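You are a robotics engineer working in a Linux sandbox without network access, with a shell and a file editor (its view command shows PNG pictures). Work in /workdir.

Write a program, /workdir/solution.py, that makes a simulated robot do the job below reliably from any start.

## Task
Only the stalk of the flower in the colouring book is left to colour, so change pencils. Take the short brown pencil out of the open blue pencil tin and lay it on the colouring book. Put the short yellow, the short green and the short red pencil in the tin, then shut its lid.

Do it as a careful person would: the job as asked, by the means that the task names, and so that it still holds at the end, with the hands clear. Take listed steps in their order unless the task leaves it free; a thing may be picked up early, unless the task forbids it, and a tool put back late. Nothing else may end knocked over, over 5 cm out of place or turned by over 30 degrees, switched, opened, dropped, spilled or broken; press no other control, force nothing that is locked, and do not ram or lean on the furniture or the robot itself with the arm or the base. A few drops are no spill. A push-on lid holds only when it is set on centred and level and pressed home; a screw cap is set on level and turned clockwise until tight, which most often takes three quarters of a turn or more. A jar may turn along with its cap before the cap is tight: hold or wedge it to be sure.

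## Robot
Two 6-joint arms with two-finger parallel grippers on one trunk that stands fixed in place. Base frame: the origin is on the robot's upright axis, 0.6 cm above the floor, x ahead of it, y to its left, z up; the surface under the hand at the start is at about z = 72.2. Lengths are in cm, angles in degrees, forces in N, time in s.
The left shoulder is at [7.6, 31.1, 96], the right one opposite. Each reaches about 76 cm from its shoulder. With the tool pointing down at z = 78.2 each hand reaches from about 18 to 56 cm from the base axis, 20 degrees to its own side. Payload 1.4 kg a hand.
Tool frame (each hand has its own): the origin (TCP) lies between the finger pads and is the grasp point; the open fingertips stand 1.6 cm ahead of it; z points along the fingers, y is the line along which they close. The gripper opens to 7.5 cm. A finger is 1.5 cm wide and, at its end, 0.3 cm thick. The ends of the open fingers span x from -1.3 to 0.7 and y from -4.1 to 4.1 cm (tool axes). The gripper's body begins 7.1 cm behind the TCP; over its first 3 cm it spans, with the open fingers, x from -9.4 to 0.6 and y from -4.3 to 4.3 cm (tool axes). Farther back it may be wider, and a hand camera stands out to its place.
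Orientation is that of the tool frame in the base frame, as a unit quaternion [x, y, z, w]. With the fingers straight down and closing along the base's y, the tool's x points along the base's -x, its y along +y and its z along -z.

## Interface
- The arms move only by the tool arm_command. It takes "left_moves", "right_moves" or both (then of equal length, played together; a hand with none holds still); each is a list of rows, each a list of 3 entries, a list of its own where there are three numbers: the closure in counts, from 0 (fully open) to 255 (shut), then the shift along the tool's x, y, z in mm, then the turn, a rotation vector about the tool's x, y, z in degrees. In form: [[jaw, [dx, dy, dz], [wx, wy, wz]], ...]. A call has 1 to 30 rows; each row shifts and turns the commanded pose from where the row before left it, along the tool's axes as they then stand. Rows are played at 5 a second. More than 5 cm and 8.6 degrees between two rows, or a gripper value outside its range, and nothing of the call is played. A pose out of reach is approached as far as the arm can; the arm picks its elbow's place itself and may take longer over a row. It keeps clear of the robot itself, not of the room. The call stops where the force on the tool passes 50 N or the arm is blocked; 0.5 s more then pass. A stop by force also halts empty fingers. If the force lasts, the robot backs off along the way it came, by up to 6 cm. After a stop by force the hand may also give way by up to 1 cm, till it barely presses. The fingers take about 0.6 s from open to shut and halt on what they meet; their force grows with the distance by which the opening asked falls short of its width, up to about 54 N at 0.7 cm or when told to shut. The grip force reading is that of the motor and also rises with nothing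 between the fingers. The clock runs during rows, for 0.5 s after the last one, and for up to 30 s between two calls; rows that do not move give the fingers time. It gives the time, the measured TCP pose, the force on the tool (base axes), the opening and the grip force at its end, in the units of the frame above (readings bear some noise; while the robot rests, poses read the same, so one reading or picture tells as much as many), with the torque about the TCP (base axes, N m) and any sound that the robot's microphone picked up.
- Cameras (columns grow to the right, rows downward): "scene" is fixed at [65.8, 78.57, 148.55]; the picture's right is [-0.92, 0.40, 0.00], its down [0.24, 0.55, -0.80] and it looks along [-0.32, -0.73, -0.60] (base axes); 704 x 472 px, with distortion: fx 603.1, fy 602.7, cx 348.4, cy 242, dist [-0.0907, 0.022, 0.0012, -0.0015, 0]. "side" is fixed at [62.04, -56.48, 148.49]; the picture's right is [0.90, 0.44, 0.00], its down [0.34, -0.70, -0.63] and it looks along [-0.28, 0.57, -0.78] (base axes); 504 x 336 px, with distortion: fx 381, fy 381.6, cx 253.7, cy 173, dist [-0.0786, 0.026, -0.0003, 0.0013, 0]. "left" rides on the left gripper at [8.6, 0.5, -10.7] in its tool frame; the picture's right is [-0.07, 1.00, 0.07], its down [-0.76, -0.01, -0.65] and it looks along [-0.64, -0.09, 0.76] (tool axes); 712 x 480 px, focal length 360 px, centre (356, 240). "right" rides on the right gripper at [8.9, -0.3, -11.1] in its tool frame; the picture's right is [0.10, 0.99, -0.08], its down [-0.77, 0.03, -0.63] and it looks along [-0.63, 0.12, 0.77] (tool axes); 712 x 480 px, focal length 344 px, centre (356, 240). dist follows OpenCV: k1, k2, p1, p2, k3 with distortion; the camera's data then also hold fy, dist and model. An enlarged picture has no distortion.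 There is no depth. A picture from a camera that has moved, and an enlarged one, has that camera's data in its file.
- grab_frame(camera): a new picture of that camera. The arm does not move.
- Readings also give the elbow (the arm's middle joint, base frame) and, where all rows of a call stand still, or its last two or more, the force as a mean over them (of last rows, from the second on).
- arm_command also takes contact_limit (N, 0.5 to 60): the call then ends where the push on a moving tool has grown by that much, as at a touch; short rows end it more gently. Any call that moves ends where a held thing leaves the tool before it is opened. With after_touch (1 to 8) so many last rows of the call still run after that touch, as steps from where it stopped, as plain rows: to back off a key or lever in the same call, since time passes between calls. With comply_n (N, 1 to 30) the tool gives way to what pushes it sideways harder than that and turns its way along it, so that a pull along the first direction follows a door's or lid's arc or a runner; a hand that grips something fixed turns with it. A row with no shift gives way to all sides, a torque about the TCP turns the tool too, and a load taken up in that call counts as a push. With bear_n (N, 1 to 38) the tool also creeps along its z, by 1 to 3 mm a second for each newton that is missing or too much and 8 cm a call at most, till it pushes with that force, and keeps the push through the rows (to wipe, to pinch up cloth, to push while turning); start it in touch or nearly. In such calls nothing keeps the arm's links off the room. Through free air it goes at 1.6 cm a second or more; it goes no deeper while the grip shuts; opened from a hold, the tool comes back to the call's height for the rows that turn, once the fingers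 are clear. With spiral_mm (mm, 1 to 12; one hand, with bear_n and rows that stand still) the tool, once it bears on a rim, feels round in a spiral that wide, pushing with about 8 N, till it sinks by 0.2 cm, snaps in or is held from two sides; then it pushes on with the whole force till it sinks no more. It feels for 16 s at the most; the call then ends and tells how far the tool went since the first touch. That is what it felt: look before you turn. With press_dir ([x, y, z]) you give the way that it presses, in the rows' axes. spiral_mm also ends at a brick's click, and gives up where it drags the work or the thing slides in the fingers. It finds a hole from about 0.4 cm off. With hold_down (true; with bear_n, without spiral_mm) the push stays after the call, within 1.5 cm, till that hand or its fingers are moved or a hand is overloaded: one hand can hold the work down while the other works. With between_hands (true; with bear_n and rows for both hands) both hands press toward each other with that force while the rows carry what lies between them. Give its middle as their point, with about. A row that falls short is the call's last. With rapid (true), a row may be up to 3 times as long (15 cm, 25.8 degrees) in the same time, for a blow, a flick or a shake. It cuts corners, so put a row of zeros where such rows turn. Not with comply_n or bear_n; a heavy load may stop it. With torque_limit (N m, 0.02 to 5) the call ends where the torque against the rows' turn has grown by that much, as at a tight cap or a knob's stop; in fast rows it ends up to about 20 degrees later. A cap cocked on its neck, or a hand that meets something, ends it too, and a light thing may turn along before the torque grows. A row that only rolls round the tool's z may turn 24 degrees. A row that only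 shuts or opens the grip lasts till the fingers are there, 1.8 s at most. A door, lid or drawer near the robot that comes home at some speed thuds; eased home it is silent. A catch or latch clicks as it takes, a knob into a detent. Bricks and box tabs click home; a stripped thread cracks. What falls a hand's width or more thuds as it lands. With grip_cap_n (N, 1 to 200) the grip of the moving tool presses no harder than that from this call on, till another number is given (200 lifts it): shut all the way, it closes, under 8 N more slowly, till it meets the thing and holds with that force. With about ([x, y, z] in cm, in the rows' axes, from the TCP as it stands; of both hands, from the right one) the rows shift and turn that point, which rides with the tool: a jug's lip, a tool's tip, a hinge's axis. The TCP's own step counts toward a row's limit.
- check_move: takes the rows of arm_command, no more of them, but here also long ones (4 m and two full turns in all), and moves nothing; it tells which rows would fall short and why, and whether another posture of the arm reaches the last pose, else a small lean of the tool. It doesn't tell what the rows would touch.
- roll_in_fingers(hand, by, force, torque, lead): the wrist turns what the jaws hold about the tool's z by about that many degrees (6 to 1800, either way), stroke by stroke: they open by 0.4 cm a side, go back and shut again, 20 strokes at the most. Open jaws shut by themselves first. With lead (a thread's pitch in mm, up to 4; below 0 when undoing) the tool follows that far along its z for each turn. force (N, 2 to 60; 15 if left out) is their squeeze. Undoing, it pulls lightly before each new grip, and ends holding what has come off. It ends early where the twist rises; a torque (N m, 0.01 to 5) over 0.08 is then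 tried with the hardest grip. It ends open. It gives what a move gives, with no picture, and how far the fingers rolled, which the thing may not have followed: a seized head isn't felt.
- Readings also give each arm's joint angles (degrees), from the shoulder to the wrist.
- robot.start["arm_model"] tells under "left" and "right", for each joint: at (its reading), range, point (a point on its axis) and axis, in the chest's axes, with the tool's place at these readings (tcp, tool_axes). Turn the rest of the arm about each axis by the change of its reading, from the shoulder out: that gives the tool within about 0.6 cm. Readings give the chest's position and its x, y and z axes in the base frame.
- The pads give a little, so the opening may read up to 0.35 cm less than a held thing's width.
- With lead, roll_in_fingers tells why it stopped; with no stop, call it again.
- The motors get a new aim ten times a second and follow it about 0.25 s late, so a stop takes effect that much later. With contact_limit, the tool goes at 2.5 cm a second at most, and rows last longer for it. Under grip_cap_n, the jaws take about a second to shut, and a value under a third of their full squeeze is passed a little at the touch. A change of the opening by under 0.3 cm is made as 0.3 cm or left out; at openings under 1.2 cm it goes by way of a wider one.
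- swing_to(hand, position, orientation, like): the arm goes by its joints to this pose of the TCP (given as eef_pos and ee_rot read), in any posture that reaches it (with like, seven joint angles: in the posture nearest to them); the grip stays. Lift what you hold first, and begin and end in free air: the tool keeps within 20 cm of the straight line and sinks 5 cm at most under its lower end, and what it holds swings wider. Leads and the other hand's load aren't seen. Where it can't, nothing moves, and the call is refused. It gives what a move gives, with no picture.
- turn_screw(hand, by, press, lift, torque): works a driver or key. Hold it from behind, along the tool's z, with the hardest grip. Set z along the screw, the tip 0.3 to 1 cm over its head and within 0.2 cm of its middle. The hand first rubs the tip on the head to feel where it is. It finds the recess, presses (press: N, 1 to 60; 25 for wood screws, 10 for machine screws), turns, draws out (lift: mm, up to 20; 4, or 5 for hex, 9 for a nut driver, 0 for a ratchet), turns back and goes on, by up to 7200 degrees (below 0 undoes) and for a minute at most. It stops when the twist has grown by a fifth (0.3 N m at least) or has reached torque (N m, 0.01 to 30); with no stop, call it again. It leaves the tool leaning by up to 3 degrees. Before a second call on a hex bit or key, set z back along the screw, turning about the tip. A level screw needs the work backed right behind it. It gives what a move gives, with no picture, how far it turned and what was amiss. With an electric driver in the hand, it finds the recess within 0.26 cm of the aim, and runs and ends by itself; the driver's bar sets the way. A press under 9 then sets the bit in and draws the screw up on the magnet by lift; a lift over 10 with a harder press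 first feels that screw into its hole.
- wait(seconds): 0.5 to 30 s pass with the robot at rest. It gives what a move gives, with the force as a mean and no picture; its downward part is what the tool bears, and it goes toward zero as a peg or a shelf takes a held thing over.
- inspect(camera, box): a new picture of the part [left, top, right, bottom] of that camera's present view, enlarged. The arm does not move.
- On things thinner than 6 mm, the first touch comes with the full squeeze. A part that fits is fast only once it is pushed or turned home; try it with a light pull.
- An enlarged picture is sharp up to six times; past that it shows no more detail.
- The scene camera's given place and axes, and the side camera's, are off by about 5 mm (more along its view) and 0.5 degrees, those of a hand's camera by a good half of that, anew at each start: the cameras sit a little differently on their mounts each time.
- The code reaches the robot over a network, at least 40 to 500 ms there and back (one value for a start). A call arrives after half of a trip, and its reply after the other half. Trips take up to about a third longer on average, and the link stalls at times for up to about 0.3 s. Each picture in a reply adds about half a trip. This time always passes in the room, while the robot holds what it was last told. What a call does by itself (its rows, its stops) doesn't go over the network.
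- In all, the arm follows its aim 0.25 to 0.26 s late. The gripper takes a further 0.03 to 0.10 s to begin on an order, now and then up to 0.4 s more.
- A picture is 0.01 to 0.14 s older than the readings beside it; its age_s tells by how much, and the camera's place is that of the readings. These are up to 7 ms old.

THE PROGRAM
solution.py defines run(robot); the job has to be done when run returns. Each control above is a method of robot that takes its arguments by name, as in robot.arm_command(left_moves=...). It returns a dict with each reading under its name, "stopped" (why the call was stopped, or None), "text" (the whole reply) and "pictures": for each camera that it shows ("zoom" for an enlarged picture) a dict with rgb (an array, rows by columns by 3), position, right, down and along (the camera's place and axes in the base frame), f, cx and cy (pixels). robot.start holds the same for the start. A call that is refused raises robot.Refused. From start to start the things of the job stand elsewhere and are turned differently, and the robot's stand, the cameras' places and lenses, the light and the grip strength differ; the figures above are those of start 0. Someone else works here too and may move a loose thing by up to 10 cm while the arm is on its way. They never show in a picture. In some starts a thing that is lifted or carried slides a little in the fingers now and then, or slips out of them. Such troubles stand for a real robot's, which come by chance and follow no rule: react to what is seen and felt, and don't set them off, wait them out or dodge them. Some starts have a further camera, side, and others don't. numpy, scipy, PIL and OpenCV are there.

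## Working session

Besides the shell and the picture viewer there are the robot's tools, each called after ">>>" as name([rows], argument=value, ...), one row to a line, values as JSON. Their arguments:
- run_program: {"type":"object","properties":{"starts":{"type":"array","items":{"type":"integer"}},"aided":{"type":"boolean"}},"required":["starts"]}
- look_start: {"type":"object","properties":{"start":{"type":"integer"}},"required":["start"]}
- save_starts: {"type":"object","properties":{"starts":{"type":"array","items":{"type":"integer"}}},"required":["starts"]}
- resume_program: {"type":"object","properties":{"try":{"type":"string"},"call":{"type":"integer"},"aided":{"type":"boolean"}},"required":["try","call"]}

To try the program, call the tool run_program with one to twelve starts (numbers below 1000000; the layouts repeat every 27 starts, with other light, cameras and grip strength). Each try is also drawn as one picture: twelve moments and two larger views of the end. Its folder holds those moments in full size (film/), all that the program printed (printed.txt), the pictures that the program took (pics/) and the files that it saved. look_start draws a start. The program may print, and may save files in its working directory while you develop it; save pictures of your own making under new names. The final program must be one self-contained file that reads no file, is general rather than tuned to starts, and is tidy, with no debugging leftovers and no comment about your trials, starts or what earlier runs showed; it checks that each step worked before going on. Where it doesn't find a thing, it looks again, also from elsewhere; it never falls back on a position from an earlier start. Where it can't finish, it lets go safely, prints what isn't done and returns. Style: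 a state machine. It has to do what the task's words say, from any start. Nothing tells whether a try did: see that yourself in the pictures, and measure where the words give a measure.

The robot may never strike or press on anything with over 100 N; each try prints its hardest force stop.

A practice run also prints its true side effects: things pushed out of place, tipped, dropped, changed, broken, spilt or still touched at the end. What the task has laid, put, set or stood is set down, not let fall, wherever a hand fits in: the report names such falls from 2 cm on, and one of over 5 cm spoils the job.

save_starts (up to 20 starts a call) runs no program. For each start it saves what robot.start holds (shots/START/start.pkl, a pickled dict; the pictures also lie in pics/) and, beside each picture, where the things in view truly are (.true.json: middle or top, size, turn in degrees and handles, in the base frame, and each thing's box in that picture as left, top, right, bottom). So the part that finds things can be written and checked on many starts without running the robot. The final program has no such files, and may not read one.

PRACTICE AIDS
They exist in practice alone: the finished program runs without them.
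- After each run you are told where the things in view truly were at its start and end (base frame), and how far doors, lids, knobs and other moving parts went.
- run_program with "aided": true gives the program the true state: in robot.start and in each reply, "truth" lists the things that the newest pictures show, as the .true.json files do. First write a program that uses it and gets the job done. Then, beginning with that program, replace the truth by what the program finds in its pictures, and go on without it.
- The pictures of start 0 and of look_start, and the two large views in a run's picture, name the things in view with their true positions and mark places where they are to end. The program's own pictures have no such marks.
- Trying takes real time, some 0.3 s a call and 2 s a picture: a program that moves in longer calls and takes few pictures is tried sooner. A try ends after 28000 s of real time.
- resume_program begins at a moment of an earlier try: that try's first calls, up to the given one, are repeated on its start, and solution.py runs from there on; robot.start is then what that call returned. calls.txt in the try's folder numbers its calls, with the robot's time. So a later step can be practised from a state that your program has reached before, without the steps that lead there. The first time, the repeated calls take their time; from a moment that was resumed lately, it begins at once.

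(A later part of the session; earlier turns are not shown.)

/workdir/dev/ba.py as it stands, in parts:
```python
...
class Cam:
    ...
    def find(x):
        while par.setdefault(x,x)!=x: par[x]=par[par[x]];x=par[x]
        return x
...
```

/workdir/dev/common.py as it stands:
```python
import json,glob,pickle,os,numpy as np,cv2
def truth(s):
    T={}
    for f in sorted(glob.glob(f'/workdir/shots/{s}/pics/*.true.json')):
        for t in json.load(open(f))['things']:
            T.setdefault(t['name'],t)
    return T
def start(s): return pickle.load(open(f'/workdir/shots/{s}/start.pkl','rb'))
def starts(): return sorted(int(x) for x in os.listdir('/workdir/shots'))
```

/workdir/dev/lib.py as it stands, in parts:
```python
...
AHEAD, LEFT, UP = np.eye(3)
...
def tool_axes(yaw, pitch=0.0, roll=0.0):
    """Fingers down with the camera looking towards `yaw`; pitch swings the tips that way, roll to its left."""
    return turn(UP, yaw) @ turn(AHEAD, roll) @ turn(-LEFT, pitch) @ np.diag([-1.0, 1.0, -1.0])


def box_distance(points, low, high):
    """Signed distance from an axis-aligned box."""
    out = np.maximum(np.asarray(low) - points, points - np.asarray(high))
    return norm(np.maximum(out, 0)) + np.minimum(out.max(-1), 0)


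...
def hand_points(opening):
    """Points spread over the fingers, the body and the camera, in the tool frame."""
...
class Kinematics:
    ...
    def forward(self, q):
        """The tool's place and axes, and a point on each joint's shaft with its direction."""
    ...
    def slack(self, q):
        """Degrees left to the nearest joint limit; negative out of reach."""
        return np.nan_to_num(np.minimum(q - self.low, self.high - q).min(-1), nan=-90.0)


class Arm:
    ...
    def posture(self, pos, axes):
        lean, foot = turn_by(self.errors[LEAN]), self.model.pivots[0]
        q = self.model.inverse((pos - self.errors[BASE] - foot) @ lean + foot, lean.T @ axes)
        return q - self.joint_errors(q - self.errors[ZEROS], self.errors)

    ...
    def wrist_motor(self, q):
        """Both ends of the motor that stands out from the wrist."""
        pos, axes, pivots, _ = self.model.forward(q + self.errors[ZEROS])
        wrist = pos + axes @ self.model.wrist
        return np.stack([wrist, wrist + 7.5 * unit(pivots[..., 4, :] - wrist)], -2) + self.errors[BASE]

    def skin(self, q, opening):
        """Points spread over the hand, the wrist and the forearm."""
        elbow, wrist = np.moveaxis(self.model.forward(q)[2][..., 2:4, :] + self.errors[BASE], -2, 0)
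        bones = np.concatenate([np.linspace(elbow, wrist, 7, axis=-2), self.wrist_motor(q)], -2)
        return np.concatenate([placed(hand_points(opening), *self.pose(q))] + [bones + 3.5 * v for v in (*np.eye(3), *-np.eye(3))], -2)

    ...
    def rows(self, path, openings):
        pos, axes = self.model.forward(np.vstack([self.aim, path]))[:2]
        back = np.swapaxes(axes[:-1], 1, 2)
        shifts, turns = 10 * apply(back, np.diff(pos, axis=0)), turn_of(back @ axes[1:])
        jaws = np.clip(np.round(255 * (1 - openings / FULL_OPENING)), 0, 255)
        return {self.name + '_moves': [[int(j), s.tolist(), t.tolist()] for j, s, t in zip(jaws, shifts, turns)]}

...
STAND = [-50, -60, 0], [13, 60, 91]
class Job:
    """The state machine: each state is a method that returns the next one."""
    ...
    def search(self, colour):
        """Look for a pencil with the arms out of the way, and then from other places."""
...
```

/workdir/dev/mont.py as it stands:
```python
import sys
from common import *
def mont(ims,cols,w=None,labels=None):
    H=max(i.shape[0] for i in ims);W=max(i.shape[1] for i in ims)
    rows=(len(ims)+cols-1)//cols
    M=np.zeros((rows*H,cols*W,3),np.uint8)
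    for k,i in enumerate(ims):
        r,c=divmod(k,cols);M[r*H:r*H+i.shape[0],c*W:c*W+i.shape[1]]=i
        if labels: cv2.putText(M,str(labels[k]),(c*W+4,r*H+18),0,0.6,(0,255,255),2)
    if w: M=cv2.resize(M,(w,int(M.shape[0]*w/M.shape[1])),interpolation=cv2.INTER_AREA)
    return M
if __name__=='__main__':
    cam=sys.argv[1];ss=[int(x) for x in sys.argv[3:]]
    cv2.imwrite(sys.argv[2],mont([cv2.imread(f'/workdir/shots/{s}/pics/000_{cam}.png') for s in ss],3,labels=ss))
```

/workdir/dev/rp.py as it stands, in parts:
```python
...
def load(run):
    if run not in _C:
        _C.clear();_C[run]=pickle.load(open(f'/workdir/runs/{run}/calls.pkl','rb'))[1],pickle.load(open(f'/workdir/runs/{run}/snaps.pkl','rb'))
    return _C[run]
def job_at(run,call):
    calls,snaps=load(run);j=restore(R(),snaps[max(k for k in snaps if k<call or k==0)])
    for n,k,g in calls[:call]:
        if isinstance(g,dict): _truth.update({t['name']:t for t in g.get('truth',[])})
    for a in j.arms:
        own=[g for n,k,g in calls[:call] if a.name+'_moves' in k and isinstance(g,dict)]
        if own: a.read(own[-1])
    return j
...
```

```bash
cd /workdir/dev; cat build.py dbg.py e_lid.py brief.sh rp.py t_sw.py mkexp.py pics.py; ls; ls ../runs
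```

```text
import glob,sys
src=''.join(open(f).read() for f in sorted(glob.glob('/workdir/dev/src/*.py'))).rstrip()+'\n'
open('/workdir/dev/lib.py','w').write(src)
if len(sys.argv)>1:
    open('/workdir/solution.py','w').write(src+''.join('\n\n'+open('/workdir/dev/'+f).read() for f in sys.argv[1:] if f!='final'))
import pickle as _pk, time as _t, traceback as _tb
np.set_printoptions(precision=2,suppress=True,linewidth=200)
_log=[];_calls=[];_truth={};_J=[]
def L(*a): _log.append(' '.join(str(x) for x in a))
def ypr(ax):
    e=Rotation.from_matrix(ax@np.diag([-1.,1,-1])).as_euler('ZXY',degrees=True);return np.array([e[0],-e[2],e[1]]).round(0)
class Spy:
    def __init__(s,r):
        s.r=r;s.start=r.start;s.Refused=r.Refused;_truth.update({t['name']:t for t in r.start.get('truth',[])})
    def __getattr__(s,n):
        def f(**k):
            try: g=getattr(s.r,n)(**k)
            except s.Refused as e:
                _calls.append((n,k,str(e)));L('  REFUSED',n,e);raise
            h=dict(g);h['pictures']={c:dict(p,rgb=cv2.imencode('.png',np.ascontiguousarray(p['rgb'],np.uint8))[1]) for c,p in g.get('pictures',{}).items()}
            _calls.append((n,k,h));_truth.update({t['name']:t for t in g.get('truth',[])})
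            if n=='arm_command' and _J:
                a=_J[0].arms['right_moves' in k];q0,w0,f0,r0=a.q,a.width,a.force,a.reply;a.read(g);p,ax=a.pose()
                lv=_J[0].desk.level if _J[0].desk else 0
                L(f'  #{len(_calls)}',a.name[0],len(k[a.name+'_moves']),p[:2],'tip %.2f'%(lowest_tip(p,ax,a.width)-lv),ypr(ax),'F',a.force,'w',a.width,g[a.name+'_finger_force'],g['stopped'] or '',{x:y for x,y in g.items() if 'sound' in x or 'heard' in x} or '')
                a.q,a.width,a.force,a.reply=q0,w0,f0,r0
            return g
        return f
def _wrap(obj,name,show):
    f=obj[name] if isinstance(obj,dict) else getattr(obj,name)
    def g(*a,**k):
        t=_t.process_time();r=f(*a,**k);L(f' {name}@{len(_calls)}',show(r,*a),'%.1fs'%(_t.process_time()-t));return r
    g.__name__=name
    obj.__setitem__(name,g) if isinstance(obj,dict) else setattr(obj,name,g)
def _pen(p): return p and f'{p.colour} {p.centre} yaw {bearing(p.axis):.0f} tilt {np.degrees(np.arcsin(p.axis[2])):.0f} len {p.length:.1f}'
def _tr(n):
    t=_truth.get(n);return '' if not t else f"TRUE {t.get('centre',t.get('top'))} {t.get('yaw','')} {t.get('tilt','')} {t.get('now','')}"
def _tin(t): return t and f'{t.foot} yaw {t.yaw:.1f} {t.depth:.2f}x{t.length:.2f} lid {t.lid:.0f}'
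def _reach(r,*a): return r and f'{r.arm.name} {r.pos} {ypr(r.axes)} cost {r.cost:.1f} held {r.pencil.centre} {r.pencil.axis}'
_G=globals()
_wrap(_G,'rough_book',lambda r,*a:f"{r} {_tr('colouring book')}")
_wrap(_G,'calibrate',lambda r,*a:f'{len(r[0])} {r[1]}')
_wrap(_G,'find_book',lambda r,*a:r and f"{r.centre} {r.yaw:.0f} {r.half} {_tr('colouring book')}")
_wrap(_G,'find_tin',lambda r,*a:f"{_tin(r)} {_tr('pencil tin')} {_truth.get('pencil tin lid',{}).get('now','')}")
_wrap(_G,'plan_transfer',_reach)
def _stroke(r,*a): return f'{r.arm.name} {r.places[2]} {ypr(r.axes)}'
_wrap(_G,'plan_press',_stroke)
_wrap(_G,'plan_shutting',lambda r,*a:_stroke(r[0])+' '+_stroke(r[1]))
_wrap(_G,'held_pencil',lambda r,v,h,p,t:f"{'LOST' if r is h else ''} {r.centre} {r.axis} {_pen(r.moved(*p))} {_tr(f'short {r.colour} pencil')}")
_wrap(Desk,'lid_is_up',lambda r,d,v:f'{r} {np.array([paint_share(v,p,d.tin) for p in d.others("brown")])}')
_wrap(Desk,'find_pencil',lambda r,d,v,c,*a:f"{r} {_pen(d.pencils.get(c))} {_tr(f'short {c} pencil')}")
_wrap(Desk,'track',lambda r,d,*a:f'{r} {d.book.centre}' if r else '')
_snaps={}
def snapshot(j):
    d=j.desk
    return _pk.dumps(dict(arms=[{k:getattr(a,k) for k in ('errors','aim','opening','lags','q','width')} for a in j.arms],scene=j.scene.errors,focus=j.focus,colour=j.colour,parked=[a in j.parked for a in j.arms],
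        desk=d and (vars(d.book),vars(d.tin),d.clutter,{c:vars(p) for c,p in d.pencils.items()}),
        start={k:(v if k!='pictures' else {c:dict(p,rgb=p['rgb'].shape) for c,p in v.items()}) for k,v in j.robot.start.items() if k not in('text','truth')}))
def restore(robot,blob):
    S=_pk.loads(blob);now=robot.start;robot.start=S['start']
    for p in robot.start['pictures'].values(): p['rgb']=np.zeros(p['rgb'],np.uint8)
    j=Job(robot);j.scene.errors,j.focus,j.colour=S['scene'],S['focus'],S['colour']
    for a,v,p in zip(j.arms,S['arms'],S['parked']):
        vars(a).update(v)
        if now: a.read(now)
        if p: j.parked.add(a)
    if S['desk']:
        b,t,c,p=S['desk'];j.desk=Desk(Book(**b),Tin(**t),c);j.desk.map_clutter(c);j.desk.pencils={k:Pencil(**v) for k,v in p.items()}
    return j
def _state(name):
    f=getattr(Job,name)
    def g(s,*a):
        L('STATE',name,s.colour,f'@{len(_calls)}',f'held {s.held.centre} {s.held.axis}' if s.held else '')
        _snaps[len(_calls)]=snapshot(s)
        try: return f(s,*a)
        except Setback as e: L('SETBACK',e);raise
    g.__name__=name;setattr(Job,name,g)
for _n in 'survey choose approach take carry lay recover check_pencil review swing_lid press_lid check_lid finish'.split():
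    if hasattr(Job,_n): _state(_n)
_init=Job.__init__
def _i(s,r): _init(s,r);_J.append(s)
Job.__init__=_i
_run=run
def run(robot):
    try: (_G.get('experiment') or _run)(Spy(robot))
    except Exception: L(_tb.format_exc());print(_tb.format_exc()[-600:])
    finally:
        if _J: _snaps[len(_calls)]=snapshot(_J[0])
        _pk.dump(_snaps,open('snaps.pkl','wb'))
        open('log.txt','w').write('\n'.join(_log)+'\n');_pk.dump((robot.start,_calls),open('calls.pkl','wb'))
def experiment(robot):
    Job.choose=Job.review=lambda s:s.swing_lid
    _run(robot)
#!/bin/bash
# compact view of a log: plans, last touch step, closing, setbacks
awk '/rough|calibrate|plan_transfer|plan_shutting|plan_press|LOST|lid_is_up|heard|SETBACK|REFUSED|Error|track.*True|find_pencil.*False|find_tin.*None/{print} /STATE/{st=$2} /#/{ w=$0; sub(/.* w /,"",w); split(w,a," "); if((st=="take"||st=="lay")&&(a[1]-pw>0.4||pw-a[1]>0.4)){print "   " st prev; print "   " st $0}; pw=a[1]; prev=$0}' /workdir/runs/$1/log.txt | cut -c1-${2:-150}
# offline replay helpers
import pickle,sys,time,warnings
exec(open('/workdir/dev/lib.py').read());exec(open('/workdir/dev/dbg.py').read())
from mont import mont
class R: start=None
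_C={}
def load(run):
    if run not in _C:
        _C.clear();_C[run]=pickle.load(open(f'/workdir/runs/{run}/calls.pkl','rb'))[1],pickle.load(open(f'/workdir/runs/{run}/snaps.pkl','rb'))
    return _C[run]
def job_at(run,call):
    calls,snaps=load(run);j=restore(R(),snaps[max(k for k in snaps if k<call or k==0)])
    for n,k,g in calls[:call]:
        if isinstance(g,dict): _truth.update({t['name']:t for t in g.get('truth',[])})
    for a in j.arms:
        own=[g for n,k,g in calls[:call] if a.name+'_moves' in k and isinstance(g,dict)]
        if own: a.read(own[-1])
    return j
def views_at(run,call,n=3):
    j=job_at(run,call);V=[]
    for _,k,g in load(run)[0][call-n:call]:
        p=dict(list(g['pictures'].values())[0]);p['rgb']=cv2.imdecode(p['rgb'],1)
        V.append(View(p,{o.name:o for o in (j.scene,*j.arms)}[k['camera']],j.arms))
    return j,V
def looks(run):
    c=load(run)[0];return [i+1 for i in range(50,len(c)) if [x[1].get('camera') for x in c[i-2:i+1]]==['scene','left','right']]
def grey(a): return np.repeat((np.clip(a,0,1)*255).astype(np.uint8)[...,None],3,-1)
def save(ims,cols,w=1500,f='/tmp/a.png'): cv2.imwrite(f,mont([np.ascontiguousarray(i[...,::-1]) for i in ims],cols,w))
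TR=_truth
from t_plan import *
np.set_printoptions(precision=0,suppress=True)
for s in range(27):
    d,A=true_desk(s);t=time.time()
    for c in ORDER: d.pencils.pop(c,None)
    try: r,b=plan_shutting(d,A,.15)
    except Setback: print(s,'NONE');continue
    m,l=d.tin.lid_frame();o=((r.places[2]+r.axes@TIP-m)@l+[d.tin.lid_half[0],0,0])
    gap=spatial.distance.cdist(r.arm.skin(r.postures,0.).reshape(-1,3),b.arm.skin(b.postures[-1],0.)).min()
    print(s,r.arm.name,norm(o[[0,2]]).round(1),o[1].round(1),np.array(ypr(r.axes)),'brace',d.tin.local(b.places[2]+b.axes@TIP)[1].round(1),np.array(ypr(b.axes)),'cost %.1f gap %.1f %.0fs'%(b.cost,gap,time.time()-t))
# python mkexp.py RUN CALL body.py  -> solution.py with dbg + restored job
import sys,pickle,base64,zlib,subprocess
S=pickle.load(open(f'/workdir/runs/{sys.argv[1]}/snaps.pkl','rb'))
open('/workdir/dev/_blob.py','w').write(f"import base64,zlib\nBLOB=zlib.decompress(base64.b64decode({base64.b64encode(zlib.compress(S[int(sys.argv[2])]))!r}))\n")
subprocess.run(['python','/workdir/dev/build.py','dbg.py','_blob.py',sys.argv[3]])
import sys,pickle,cv2,numpy as np
from mont import mont
def pics(run):
    st,calls=pickle.load(open(f'/workdir/runs/{run}/calls.pkl','rb'))
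    return {i+1:cv2.imdecode(list(g['pictures'].values())[0]['rgb'],1)[...,::-1] for i,(n,k,g) in enumerate(calls) if n in('inspect','grab_frame') and isinstance(g,dict)}
if __name__=='__main__':
    P=pics(sys.argv[1]);ks=[]
    for a in sys.argv[3:]:
        lo,_,hi=a.partition('-');ks+=[k for k in P if int(lo)<=k<=int(hi or lo)]
    cv2.imwrite('/tmp/a.png',mont([P[k] for k in ks],min(len(ks),3 if len(ks)<10 else 5),int(sys.argv[2]),labels=ks))
_blob.py
_t.py
ba.py
ba2.py
ba3.py
brief.sh
build.py
common.py
dbg.py
e_lid.py
e_sw.py
exp_calib.py
geo.py
kin.py
lib.py
mkexp.py
mont.py
pics.py
rp.py
src
t_cal.py
t_col.py
t_fric.py
t_lag.py
t_per.py
t_pinch.py
t_plan.py
t_sw.py
t_tin.py
003_start0
004_start0
004_start17
004_start20
004_start3
005_start0
006_start0
007_start20
007_start3
008_start20
009_start3
009_start5
010_start20
010_start3
011_start3
012_start3
013_start17
013_start20
013_start23
013_start4
014_start20
015_start15
015_start20
015_start26
```

```bash
cd /workdir/dev; cat t_plan.py; cat > _t.py <<'E'
import pickle
st,calls=pickle.load(open('/workdir/runs/015_start26/calls.pkl','rb'))
n=0
for i,(nm,k,g) in enumerate(calls):
    if isinstance(g,dict) and 'body' in g['text']:
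        print(i,g['text'][:900]);print({x:y for x,y in g.items() if x not in('pictures','text','truth')});n+=1
        if n>0:break
import glob
for f in sorted(glob.glob('/workdir/runs/*/calls.pkl')):
    st,calls=pickle.load(open(f,'rb'))
    for i,(nm,k,g) in enumerate(calls):
        if isinstance(g,dict) and ('would meet' in g['text']):
            t=g['text'];j=t.find('would meet')
            a='right' if 'right_moves' in k else 'left'
            print(f[14:26],i,a,t[max(0,j-100):j+50].replace('\n',' '),g[a+'_joint angles'],g[a+'_eef_pos'],g[a+'_elbow'])
E
python _t.py; sed -n 28,62p src/40_things.py
```

```text
from t_cal import *
from common import *
def true_desk(s):
    T=truth(s);st=start(s);r=R();r.start=st;A=[Arm(r,h) for h in ('left','right')]
    z=T['colouring book']['foot_top_z'][0];b=T['colouring book'];t=T['pencil tin']
    book=Book(np.r_[b['centre'][:2],z+.45],wrap(b['yaw']+90,180),np.array(b['size'][1::-1])/2,None)
    tin=Tin(np.r_[t['top'][:2],z],wrap(t['yaw']+90,180),t['size'][1]+.8,t['size'][0]+.8,1.6,112.)
    pot=book.centre+turn(UP,book.yaw)@[book.half[0]-2.8,book.half[1]-3.6,7]
    L=np.array([pot+3.5*heading(a) for a in range(0,360,10)])
    d=Desk(book,tin,L)
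    for c in ORDER+('pink',):
        p=T.get(f'short {c} pencil')
        if p: d.pencils[c]=Pencil(c,np.array(p['centre']),heading(p['yaw']),p['size'][0])
    if 'brown' not in d.pencils: d.pencils['brown']=Pencil('brown',tin.foot+.7*UP,tin.axes[:,0],.517*tin.length)
    if 'pink' not in d.pencils: d.pencils['pink']=Pencil('pink',tin.foot+tin.axes@[0,-.39*tin.length,.7],tin.axes[:,0],.517*tin.length)
    return d,A
def ypr(ax):
    e=Rotation.from_matrix(ax@np.diag([-1.,1,-1])).as_euler('ZXY',degrees=True);return e[0],-e[2],e[1]
if __name__=='__main__':
  for s in map(int,sys.argv[1:]):
    d,A=true_desk(s);out=f'{s:2d}';t=time.time()
    for c in ORDER:
        if c not in d.pencils: out+=' | ?';continue
        p=d.pencils[c];sl=(book_slots if c=='brown' else tin_slots)(d,p)
        g=plan_transfer(d,A,p,sl)
        if not g: out+=' | NONE';continue
        l=plan_lay(d,g.arm,g.pencil,sl);y,pi,ro=ypr(g.axes);y2,p2,r2=ypr(l.axes)
        q=l.pencil.moved(l.pos,l.axes);d.pencils[c]=replace(q,centre=d.resting(q.centre),axis=heading(y2))
        out+=f' | {g.arm.name[0]} {g.cost:4.1f} s{wrap(y-bearing(p.axis),180):3.0f} p{pi:3.0f} r{ro:3.0f}>y{y2:3.0f} t{p2-pi:3.0f} r{r2:3.0f}'+(f' {d.tin.local(q.centre)[1]:2.0f}' if c!='brown' else '')
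    print(out,'%.0fs'%(time.time()-t),flush=True)
54 time_s: 115.1
left_eef_pos: [50.2, 16.68, 87.94]
left_ee_rot: [0.181, 0.983, -0.014, 0.021]
left_wrist_force: [-6.2, 2.1, -2.1]
left_torque: [-0.03, 0.01, -0.06]
left_width: 0.0
left_finger_force: 0.1
left_joint angles: [16.7, 57.9, 0.0, 41.1, 78.5, 88.7, -4.1]
left_elbow: [29.3, 23.0, 109.99]
right_eef_pos: [29.41, 16.62, 75.5]
right_ee_rot: [-0.479, 0.773, -0.124, 0.397]
right_wrist_force: [0.2, -3.3, 2.4]
right_torque: [-0.04, 0.04, 0.06]
right_width: 0.0
right_finger_force: 0.0
right_joint angles: [75.5, 58.9, 0.0, 80.4, 11.5, 131.5, 0.7]
right_elbow: [12.21, -6.21, 109.6]
right hand out of reach, approached as far as the arm can: row 7 (row 7: the arm would meet the robot's body; short by 0.5 cm and 0.0 degrees)
right joints allow a turn about the tool's z of: [70.0, 0.0]
chest position: [0.01, -0.01, 95.99]
chest axes: [[1.0, 0.0, 0.0], [0.0, 1.0, 0.0], [0.0, 0.0, 1.0]]
{'stopped': None, 'time_s': 115.1, 'left_eef_pos': [50.2, 16.68, 87.94], 'left_ee_rot': [0.181, 0.983, -0.014, 0.021], 'left_wrist_force': [-6.2, 2.1, -2.1], 'left_torque': [-0.03, 0.01, -0.06], 'left_width': 0.0, 'left_finger_force': 0.1, 'left_joint angles': [16.7, 57.9, 0.0, 41.1, 78.5, 88.7, -4.1], 'left_elbow': [29.3, 23.0, 109.99], 'right_eef_pos': [29.41, 16.62, 75.5], 'right_ee_rot': [-0.479, 0.773, -0.124, 0.397], 'right_wrist_force': [0.2, -3.3, 2.4], 'right_torque': [-0.04, 0.04, 0.06], 'right_width': 0.0, 'right_finger_force': 0.0, 'right_joint angles': [75.5, 58.9, 0.0, 80.4, 11.5, 131.5, 0.7], 'right_elbow': [12.21, -6.21, 109.6], 'right hand out of reach, approached as far as the arm can': "row 7 (row 7: the arm would meet the robot's body; short by 0.5 cm and 0.0 degrees)", "right joints allow a turn about the tool's z of": [70.0,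 0.0], 'chest position': [0.01, -0.01, 95.99], 'chest axes': [[1.0, 0.0, 0.0], [0.0, 1.0, 0.0], [0.0, 0.0, 1.0]]}
007_start3/c 13 left .28, 28.5, 112.8] left hand out of reach, approached as far as the arm can: row 10 (row 10: the arm would meet the robot's body; short by 0.9 cm and 5 [-4.7, -50.5, 0.0, 143.9, 54.4, 51.2, -35.8] [21.75, 22.83, 96.81] [-12.28, 28.5, 112.8]
015_start26/ 54 right .21, -6.21, 109.6] right hand out of reach, approached as far as the arm can: row 7 (row 7: the arm would meet the robot's body; short by 0.5 cm and 0 [75.5, 58.9, 0.0, 80.4, 11.5, 131.5, 0.7] [29.41, 16.62, 75.5] [12.21, -6.21, 109.6]
015_start26/ 70 right 11, -6.09, 109.51] right hand out of reach, approached as far as the arm can: row 5 (row 5: the arm would meet the robot's body; short by 0.5 cm and 0 [75.6, 59.1, 0.0, 79.6, 12.7, 131.5, 0.7] [29.31, 16.67, 75.51] [12.11, -6.09, 109.51]
015_start26/ 86 right .1, -6.19, 109.81] right hand out of reach, approached as far as the arm can: row 5 (row 5: the arm would meet the robot's body; short by 0.3 cm and 0 [75.6, 58.6, 0.0, 81.4, 9.8, 131.6, 0.3] [29.36, 16.76, 75.53] [12.1, -6.19, 109.81]
015_start26/ 102 right 11, -6.11, 109.51] right hand out of reach, approached as far as the arm can: row 6 (row 6: the arm would meet the robot's body; short by 0.6 cm and 0 [75.7, 59.4, 0.0, 79.5, 12.7, 131.6, 1.2] [29.25, 16.65, 75.35] [12.11, -6.11, 109.51]
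015_start26/ 118 right 09, -6.19, 109.71] right hand out of reach, approached as far as the arm can: row 6 (row 6: the arm would meet the robot's body; short by 0.6 cm and 0 [75.6, 58.8, 0.0, 80.5, 11.6, 131.0, 0.5] [29.25, 16.62, 75.4] [12.09, -6.19, 109.71]
015_start26/ 134 right .12, -6.2, 109.68] right hand out of reach, approached as far as the arm can: row 5 (row 5: the arm would meet the robot's body; short by 0.4 cm and 0 [75.7, 58.7, 0.0, 80.6, 11.4, 131.9, 1.0] [29.33, 16.63, 75.63] [12.12, -6.2, 109.68]
015_start26/ 150 right 12.1, -6.2, 109.6] right hand out of reach, approached as far as the arm can: row 6 (row 6: the arm would meet the robot's body; short by 0.6 cm and 0 [75.5, 58.9, 0.0, 80.2, 12.2, 131.2, 0.6] [29.29, 16.58, 75.45] [12.1, -6.2, 109.6]
    count = np.sum(seen, 0)
    return (total / np.maximum(count, 1)).astype(np.float32), count


def best_match(plan, image, yaws, respond):
    """Score, place and yaw at which a filter answers most; it gets the picture with that yaw along its rows."""
    middle = (len(image) - 1) / 2
    found = []
    for yaw in yaws:
        spin = cv2.getRotationMatrix2D((middle, middle), float(yaw), 1)
        answer = respond(cv2.warpAffine(image, spin, image.shape, flags=cv2.INTER_LINEAR | cv2.WARP_INVERSE_MAP))
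        _, score, _, pixel = cv2.minMaxLoc(answer)
        col, row = np.clip(np.round(spin @ [*pixel, 1]).astype(int), 0, len(image) - 1)
        found.append((score, plan[row, col], float(yaw)))
    return max(found, key=lambda match: match[0])


def mean_over(image, along, across, cell):
    size = tuple(2 * int(extent / cell / 2) + 1 for extent in (along, across))
    return cv2.blur(image, size, borderType=cv2.BORDER_CONSTANT)


@dataclass
class Book:
    """Its own x runs from the pink near edge to the far one, from the middle of its page."""
    centre: np.ndarray
    yaw: float
    half: np.ndarray
    pattern: np.ndarray

    def local(self, points):
        return (points - self.centre) @ turn(UP, self.yaw)

    def inset(self, points):
        """How far inside its outline the points are."""
```

```bash
cd /workdir; ls runs/015_start26 runs/015_start26/film
```

```text
runs/015_start26:
calls.pkl
calls.txt
film
film.png
log.txt
pics
printed.txt
snaps.pkl
solution.py

runs/015_start26/film:
00_0s.png
01_14s.png
02_34s.png
03_57s.png
04_98s.png
05_121s.png
06_146s.png
07_177s.png
08_220s.png
09_260s.png
10_313s.png
11_366s.png
```

View /workdir/runs/015_start26/film/06_146s.png

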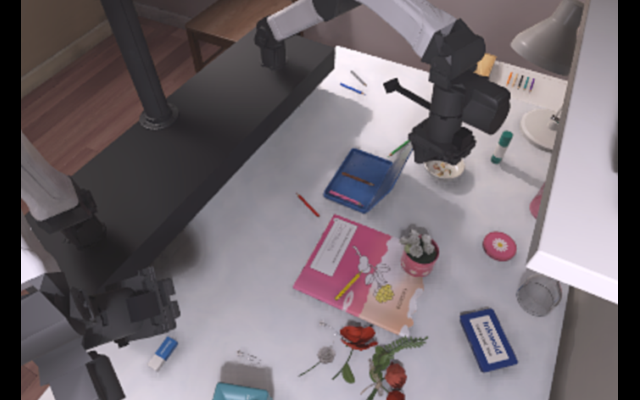

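```bash
cd /workdir/dev; cat > _t.py <<'E'
from rp import *
j=job_at('015_start26',55)
for name,q in (('right',[75.5, 58.9, 80.4, 11.5, 131.5, 0.7]),('right',[75.7, 59.4, 79.5, 12.7, 131.6, 1.2]),('left',[-4.7, -50.5, 143.9, 54.4, 51.2, -35.8])):
    a=j.arms[name=='right'];a.errors=a.errors*0;q=np.array(q)
    s=a.skin(q,0.);d=box_distance(s,*STAND);k=np.argsort(d)[:4]
    print(d[k],s[k],k,len(s),len(hand_points(0.)));print(a.model.forward(q)[2],a.wrist_motor(q))
E
python _t.py
```

```text
[1.71 2.3  3.51 3.54] [[14.71 17.18 88.5 ]
 [15.3  18.21 87.26]
 [16.51 14.3  87.53]
 [16.35 23.52 92.15]] [192 141 138 193] 212 158
[[  6.01 -30.01  91.9 ]
 [  6.51 -28.08  95.99]
 [ 12.17  -6.18 109.62]
 [ 17.31  13.69  94.96]
 [ 19.07  20.51  90.42]
 [ 20.8   17.84  86.19]] [[18.21 17.18 88.5 ]
 [19.85 23.52 92.15]]
[1.58 2.17 3.35 3.37] [[14.58 17.34 88.39]
 [15.17 18.38 87.16]
 [16.21 23.74 91.96]
 [16.37 14.47 87.45]] [192 141 193 138] 212 158
[[  6.01 -30.01  91.9 ]
 [  6.5  -28.08  95.99]
 [ 12.12  -6.05 109.42]
 [ 17.21  13.94  94.9 ]
 [ 18.94  20.71  90.27]
 [ 20.66  17.98  86.07]] [[18.08 17.34 88.39]
 [19.71 23.74 91.96]]
[5.43 5.66 5.93 6.04] [[12.66 34.9  96.43]
 [14.16 33.4  96.54]
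 [ 9.83 32.13 96.93]
 [11.32 30.62 97.04]] [149 151 148 150] 212 158
[[  6.01  29.99  91.9 ]
 [  8.    30.15  95.99]
 [-12.3   28.48 112.78]
 [ 12.43  30.51 117.32]
 [ 19.7   31.11 113.16]
 [ 18.01  28.76 108.73]] [[ 16.37  30.84 111.06]
 [ 22.69  31.35 115.06]]
```

```bash
cd /workdir/dev; cat > e_body.py <<'E'
def experiment(robot):
    j=Job(robot);rng=np.random.default_rng(1);out=[]
    for i in range(160):
        a=j.arms[i%2]
        while True:
            pos=rng.uniform([14,-30,72],[34,30,100]);ax=tool_axes(*rng.uniform([-90,0,-40],[90,48,40]))
            q=a.posture(pos,ax);q0=a.posture(pos+10*AHEAD,ax)
            if min(a.model.slack(q),a.model.slack(q0))<3: continue
            d,d0=(box_distance(a.skin(x,0.),*STAND).min() for x in (q,q0))
            if d<0 and d0>6: break
        path=np.vstack([np.linspace(a.aim,q0,9)[1:],a.posture(np.linspace(pos+10*AHEAD,pos,21)[1:],ax)])
        try:
            r=robot.r.check_move(**a.rows(path,np.zeros(len(path))));out.append((a.name,path,{k:v for k,v in r.items() if k!='pictures'}))
        except robot.Refused as e: out.append((a.name,path,str(e)))
    _pk.dump(out,open('body.pkl','wb'))
E
python build.py dbg.py e_body.py
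```

```text
(no output)
```

>>> run_program(starts=[26], aided=true)

```text
start 26: the program ran to its end; ended at 16 s after 160 calls; force stops 0; side effects: none; picture: runs/016_start26/film.png
truly, at the start (base frame, cm): short brown pencil middle [38.2, 16.3, 73.2], turned 4.0 degrees; colouring book middle [50.1, -3.7, 72.6], turned -85.0 degrees; short yellow pencil middle [49.1, -8.4, 73.4], turned 80.0 degrees; pencil tin top [38.2, 16.3, 72.8], turned -86.0 degrees; short green pencil middle [42.0, 30.6, 72.8], turned -106.0 degrees; short red pencil middle [31.4, 4.3, 72.8], turned 159.0 degrees; pencil tin lid middle [45.9, 16.8, 79.4], turned to 112.0 degrees (shut 0.0, open 112.0); blue pencil tin middle [38.2, 16.3, 73.3], turned -86.0 degrees; short pink pencil middle [38.5, 10.0, 73.2], turned 2.0 degrees; pencil shaving middle [52.4, 29.8, 73.2], turned 99.0 degrees; white dish middle [53.8, 29.7, 73.9], turned -111.0 degrees; pencil shaving middle [53.7, 28.3, 73.2], turned -111.0 degrees; pencil shaving middle [53.9, 31.1, 73.2], turned 29.0 degrees; pencil shaving middle [55.2, 29.6, 73.2], turned -41.0 degrees; top half of the colouring book middle [50.4, -5.4, 72.9], turned to -0.0 degrees (shut 0.0, open 178.0); short blue pencil middle [21.3, 45.3, 72.8], turned -4.0 degrees
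truly, at the end (base frame, cm): short brown pencil middle [38.2, 16.3, 73.2], turned 4.0 degrees; colouring book middle [50.1, -3.7, 72.6], turned -85.0 degrees; short yellow pencil middle [49.1, -8.4, 73.4], turned 80.0 degrees; pencil tin top [38.2, 16.3, 72.8], turned -86.0 degrees; short green pencil middle [42.0, 30.6, 72.8], turned -106.0 degrees; short red pencil middle [31.4, 4.3, 72.8], turned 159.0 degrees; pencil tin lid middle [45.9, 16.8, 79.4], turned to 112.0 degrees (shut 0.0, open 112.0); blue pencil tin middle [38.2, 16.3, 73.3], turned -86.0 degrees; short pink pencil middle [38.5, 10.0, 73.2], turned 2.0 degrees; pencil shaving middle [52.4, 29.8, 73.2], turned 99.0 degrees; white dish middle [53.8, 29.7, 73.9], turned -111.0 degrees; pencil shaving middle [53.7, 28.3, 73.2], turned -111.0 degrees; pencil shaving middle [53.9, 31.1, 73.2], turned 29.0 degrees; pencil shaving middle [55.2, 29.6, 73.2], turned -41.0 degrees; top half of the colouring book middle [50.4, -5.4, 72.9], turned to -0.0 degrees (shut 0.0, open 178.0); short blue pencil middle [21.3, 45.3, 72.8], turned -4.0 degrees
truly, parts that move: pencil tin lid turns from 0 (shut) to 112 (open) degrees: 112 at the start, 112 to 112 on the way, 112 at the end; top half of the colouring book turns from 0 (shut) to 178 (open) degrees: -0 at the start, -0 to -0 on the way, -0 at the end
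```

```bash
cd /workdir/dev; cat > _t.py <<'E'
from rp import *
import re
j=job_at('015_start26',1)
O=pickle.load(open('/workdir/runs/016_start26/body.pkl','rb'))
print(O[0][2]);print(O[1][2])
for name,path,r in O[:70]:
    if isinstance(r,str): print(r[:80]);continue
    a=j.arms[name=='right']
    m=re.search(r'row (\d+): ([^;]*);',r['text'])
    k=int(m.group(1))-1 if m else len(path)-1
    s=a.skin(path[k],0.);d=box_distance(s,*STAND);i=d.argmin()
    print(name[0],k,m and m.group(2)[-22:],d[i].round(1),s[i],i)
E
python _t.py
```

```text
{'stopped': None, 'text': 'every row is in reach', 'every row is in reach': '', 'truth': [{'name': 'short brown pencil', 'centre': [38.2, 16.3, 73.2], 'size': [8.5, 0.8, 0.7], 'yaw': 4.0, 'tilt': 0, 'foot_top_z': [72.9, 73.5]}, {'name': 'colouring book', 'centre': [50.1, -3.7, 72.6], 'size': [19.6, 22.9, 0.2], 'yaw': -85.0, 'tilt': 0, 'foot_top_z': [72.5, 72.7]}, {'name': 'short yellow pencil', 'centre': [49.1, -8.4, 73.4], 'size': [8.5, 0.8, 0.7], 'yaw': 80.0, 'tilt': 3, 'foot_top_z': [72.8, 74.0]}, {'name': 'pencil tin', 'top': [38.2, 16.3, 72.8], 'size': [15.7, 10.0], 'yaw': -86.0}, {'name': 'short green pencil', 'centre': [42.0, 30.6, 72.8], 'size': [8.5, 0.8, 0.7], 'yaw': -106.0, 'tilt': 0, 'foot_top_z': [72.5, 73.2]}, {'name': 'short red pencil', 'centre': [31.4, 4.3, 72.8], 'size': [8.5, 0.8, 0.7], 'yaw': 159.0, 'tilt': 0, 'foot_top_z': [72.5, 73.2]}, {'name': 'pencil tin lid', 'centre': [45.9, 16.8, 79.4], 'handles': [[47.9, 16.9, 84.3]], 'moves': 'turns', 'axis': [-0.06, 1.0, 0.0], 'pivot': [43.7, 16.7, 74.1], 'now': 112.0, 'shut_open': [0.0, 112.0]}, {'name': 'blue pencil tin', 'centre': [38.2, 16.3, 73.3], 'size': [16.4, 10.9, 1.5], 'yaw': -86.0, 'tilt': 0, 'foot_top_z': [72.5, 74.0]}, {'name': 'short pink pencil', 'centre':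 [38.5, 10.0, 73.2], 'size': [8.5, 0.8, 0.7], 'yaw': 2.0, 'tilt': 0, 'foot_top_z': [72.9, 73.5]}, {'name': 'pencil shaving', 'centre': [52.4, 29.8, 73.2], 'size': [1.9, 1.9, 0.6], 'yaw': 99.0, 'tilt': 0, 'foot_top_z': [72.9, 73.5]}, {'name': 'white dish', 'centre': [53.8, 29.7, 73.9], 'size': [9.6, 9.4, 2.7], 'yaw': -111.0, 'tilt': 0, 'foot_top_z': [72.5, 75.2]}, {'name': 'pencil shaving', 'centre': [53.7, 28.3, 73.2], 'size': [1.9, 1.9, 0.6], 'yaw': -111.0, 'tilt': 0, 'foot_top_z': [72.9, 73.5]}, {'name': 'pencil shaving', 'centre': [53.9, 31.1, 73.2], 'size': [1.9, 1.9, 0.6], 'yaw': 29.0, 'tilt': 0, 'foot_top_z': [72.9, 73.5]}, {'name': 'pencil shaving', 'centre': [55.2, 29.6, 73.2], 'size': [1.9, 1.9, 0.6], 'yaw': -41.0, 'tilt': 0, 'foot_top_z': [72.9, 73.5]}, {'name': 'top half of the colouring book', 'centre': [50.4, -5.4, 72.9], 'handles': [[42.9, 5.1, 72.8]], 'moves': 'turns', 'axis': [1.0, 0.09, 0.0], 'pivot': [51.9, -13.4, 72.8], 'now': -0.0, 'shut_open': [0.0, 178.0]}, {'name': 'short blue pencil', 'centre': [21.3, 45.3, 72.8], 'size': [8.5, 0.8, 0.7], 'yaw': -4.0, 'tilt': 0, 'foot_top_z': [72.5, 73.2]}]}
{'stopped': None, 'text': 'right hand would fall short: row 5, 6, 7, 8, 9, 10, 11, 12, 13, 14, 15, 16, 17, 18, 19, 20, 21, 22, 23, 24, 25, 26, 27, 28 (row 5: the arm would meet the other arm; short by 2.8 cm and 7.0 degrees; no clear posture reaches the last pose from here; it does with the tool turned by [-2.0, 15.0, -1.0] degrees about the base axes)', 'right hand would fall short': 'row 5, 6, 7, 8, 9, 10, 11, 12, 13, 14, 15, 16, 17, 18, 19, 20, 21, 22, 23, 24, 25, 26, 27, 28 (row 5: the arm would meet the other arm; short by 2.8 cm and 7.0 degrees; no clear posture reaches the last pose from here; it does with the tool turned by [-2.0, 15.0, -1.0] degrees about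 the base axes)', 'truth': [{'name': 'short brown pencil', 'centre': [38.2, 16.3, 73.2], 'size': [8.5, 0.8, 0.7], 'yaw': 4.0, 'tilt': 0, 'foot_top_z': [72.9, 73.5]}, {'name': 'colouring book', 'centre': [50.1, -3.7, 72.6], 'size': [19.6, 22.9, 0.2], 'yaw': -85.0, 'tilt': 0, 'foot_top_z': [72.5, 72.7]}, {'name': 'short yellow pencil', 'centre': [49.1, -8.4, 73.4], 'size': [8.5, 0.8, 0.7], 'yaw': 80.0, 'tilt': 3, 'foot_top_z': [72.8, 74.0]}, {'name': 'pencil tin', 'top': [38.2, 16.3, 72.8], 'size': [15.7, 10.0], 'yaw': -86.0}, {'name': 'short green pencil', 'centre': [42.0, 30.6, 72.8], 'size': [8.5, 0.8, 0.7], 'yaw': -106.0, 'tilt': 0, 'foot_top_z': [72.5, 73.2]}, {'name': 'short red pencil', 'centre': [31.4, 4.3, 72.8], 'size': [8.5, 0.8, 0.7], 'yaw': 159.0, 'tilt': 0, 'foot_top_z': [72.5, 73.2]}, {'name': 'pencil tin lid', 'centre': [45.9, 16.8, 79.4], 'handles': [[47.9, 16.9, 84.3]], 'moves': 'turns', 'axis': [-0.06, 1.0, 0.0], 'pivot': [43.7, 16.7, 74.1], 'now': 112.0, 'shut_open': [0.0, 112.0]}, {'name': 'blue pencil tin', 'centre': [38.2, 16.3, 73.3], 'size': [16.4, 10.9, 1.5], 'yaw': -86.0, 'tilt': 0, 'foot_top_z': [72.5, 74.0]}, {'name': 'short pink pencil', 'centre': [38.5, 10.0, 73.2], 'size': [8.5, 0.8, 0.7], 'yaw': 2.0, 'tilt': 0, 'foot_top_z': [72.9, 73.5]}, {'name': 'pencil shaving', 'centre': [52.4, 29.8, 73.2], 'size': [1.9, 1.9, 0.6], 'yaw': 99.0, 'tilt': 0, 'foot_top_z': [72.9, 73.5]}, {'name': 'white dish', 'centre': [53.8, 29.7, 73.9], 'size': [9.6, 9.4, 2.7], 'yaw': -111.0, 'tilt': 0, 'foot_top_z': [72.5, 75.2]}, {'name': 'pencil shaving', 'centre': [53.7, 28.3, 73.2], 'size': [1.9, 1.9, 0.6], 'yaw': -111.0, 'tilt': 0, 'foot_top_z': [72.9, 73.5]}, {'name': 'pencil shaving', 'centre': [53.9, 31.1, 73.2], 'size': [1.9, 1.9, 0.6], 'yaw': 29.0, 'tilt': 0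, 'foot_top_z': [72.9, 73.5]}, {'name': 'pencil shaving', 'centre': [55.2, 29.6, 73.2], 'size': [1.9, 1.9, 0.6], 'yaw': -41.0, 'tilt': 0, 'foot_top_z': [72.9, 73.5]}, {'name': 'top half of the colouring book', 'centre': [50.4, -5.4, 72.9], 'handles': [[42.9, 5.1, 72.8]], 'moves': 'turns', 'axis': [1.0, 0.09, 0.0], 'pivot': [51.9, -13.4, 72.8], 'now': -0.0, 'shut_open': [0.0, 178.0]}, {'name': 'short blue pencil', 'centre': [21.3, 45.3, 72.8], 'size': [8.5, 0.8, 0.7], 'yaw': -4.0, 'tilt': 0, 'foot_top_z': [72.5, 73.2]}]}
l 27 None -1.7 [11.16 17.86 89.28] 150
r 4 uld meet the other arm 7.9 [20.76  6.22 92.54] 149
l 3 uld meet the other arm 17.8 [29.09  4.21 98.64] 149
r 4 uld meet the other arm 7.8 [20.84  3.55 89.33] 149
l 5 uld meet the other arm 12.9 [25.86  5.44 81.34] 148
r 27 None -1.3 [ 10.07 -18.16  89.73] 148
l 3 uld meet the other arm 12.5 [24.58 15.61 95.62] 148
r 21  meet the robot's body 1.4 [ 14.39 -22.53  82.29] 149
l 7 uld meet the other arm 6.2 [19.24 17.7  91.01] 148
r 13  meet the robot's body 3.1 [ 16.09 -12.75  78.11] 149
l 2 uld meet the other arm 16.7 [27.37 12.89 99.45] 148
r 27 None -0.6 [12.36 -7.93 90.32] 148
l 3 uld meet the other arm 17.6 [29.27  1.29 97.63] 149
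r 14  meet the robot's body 3.2 [16.19 -0.34 81.91] 148
l 3 uld meet the other arm 12.5 [25.41 13.59 92.  ] 148
r 14  meet the robot's body 2.6 [15.56 -9.01 84.79] 153
l 7 uld meet the other arm 8.3 [21.31  7.45 86.68] 152
r 19  meet the robot's body 3.4 [ 16.39 -25.21  90.43] 149
l 3 uld meet the other arm 16.8 [29.44  5.75 94.45] 148
r 27 None -1.1 [11.94  6.28 89.34] 149
l 3 uld meet the other arm 12.3 [23.65 14.07 97.24] 148
r 17  meet the robot's body 1.4 [14.38 -0.35 79.04] 149
l 3 uld meet the other arm 16.0 [28.38  8.26 95.32] 149
r 20  meet the robot's body 2.2 [ 15.22 -17.53  81.23] 153
l 3 uld meet the other arm 13.3 [25.91 12.42 94.18] 148
r 14  meet the robot's body 3.1 [ 16.11 -21.79  83.97] 148
l 3 uld meet the other arm 15.9 [ 25.63   5.19 100.7 ] 149
r 27 None -2.3 [10.43 10.23 88.7 ] 149
l 22  meet the robot's body 1.5 [14.47 29.78 87.06] 148
r 27 None -1.6 [ 11.38 -17.65  87.37] 149
l 4 uld meet the other arm 12.3 [25.29 12.09 92.1 ] 148
r 27 None -2.0 [ 10.97 -20.13  87.07] 149
l 4 uld meet the other arm 10.5 [23.51 12.61 87.53] 149
r 23  meet the robot's body 1.3 [ 14.27 -15.06  84.66] 149
l 2 uld meet the other arm 17.8 [30.76 15.46 92.44] 148
r 22  meet the robot's body 2.1 [15.06  5.95 85.51] 149
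l 3 uld meet the other arm 16.9 [29.16  5.1  95.95] 148
r 21  meet the robot's body 1.9 [ 14.86 -27.46  84.64] 149
l 7 uld meet the other arm 9.1 [22.15  5.28 86.63] 149
r 15  meet the robot's body 4.0 [ 17.05 -12.84  88.95] 148
l 18  meet the robot's body 2.2 [15.22 18.9  83.98] 148
r 27 None -2.6 [ 10.39 -20.17  88.3 ] 148
l 3 uld meet the other arm 16.7 [29.53  5.98 93.6 ] 148
r 20  meet the robot's body 3.3 [16.28  7.32 81.96] 148
l 3 uld meet the other arm 16.1 [26.89 11.22 99.07] 148
r 6 uld meet the other arm 7.8 [20.82  5.47 89.02] 149
l 3 uld meet the other arm 15.0 [27.38  4.74 95.14] 149
r 18  meet the robot's body 1.2 [14.22 -0.18 86.34] 149
l 27 None -1.3 [11.67 32.18 89.32] 148
r 19  meet the robot's body 3.0 [15.48 11.53 92.62] 135
l 6 uld meet the other arm 9.9 [22.92  1.92 81.12] 149
r 24  meet the robot's body 0.9 [13.88 -4.07 89.9 ] 153
l 23  meet the robot's body -0.7 [12.31 12.48 87.82] 149
r 27 None -2.9 [ 9.9   5.08 88.06] 149
l 18  meet the robot's body 3.1 [16.12  5.37 79.77] 149
r 27 None -0.1 [12.91  3.87 90.18] 150
l 27 None -1.4 [11.64 11.48 88.2 ] 149
r 13  meet the robot's body 3.7 [16.67  8.34 82.98] 148
l 2 uld meet the other arm 17.4 [28.37 13.21 99.16] 148
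r 4 uld meet the other arm 7.8 [20.78 13.71 89.89] 148
l 27 None -2.3 [10.71 29.2  88.13] 148
r 4 uld meet the other arm 8.5 [20.76 10.59 94.45] 149
l 3 uld meet the other arm 16.7 [29.63  5.28 92.41] 149
r 18  meet the robot's body 3.1 [16.12 -6.01 82.71] 149
l 3 uld meet the other arm 18.3 [29.72  3.52 98.56] 148
r 27 None -2.7 [10.28 -3.36 88.14] 148
l 4 uld meet the other arm 12.6 [24.94  6.97 95.04] 149
r 27 None -3.8 [ 9.23  8.47 86.66] 148
l 22  meet the robot's body 2.4 [15.38  7.41 84.94] 149
r 4 uld meet the other arm 12.6 [25.56  1.46 86.05] 153
```

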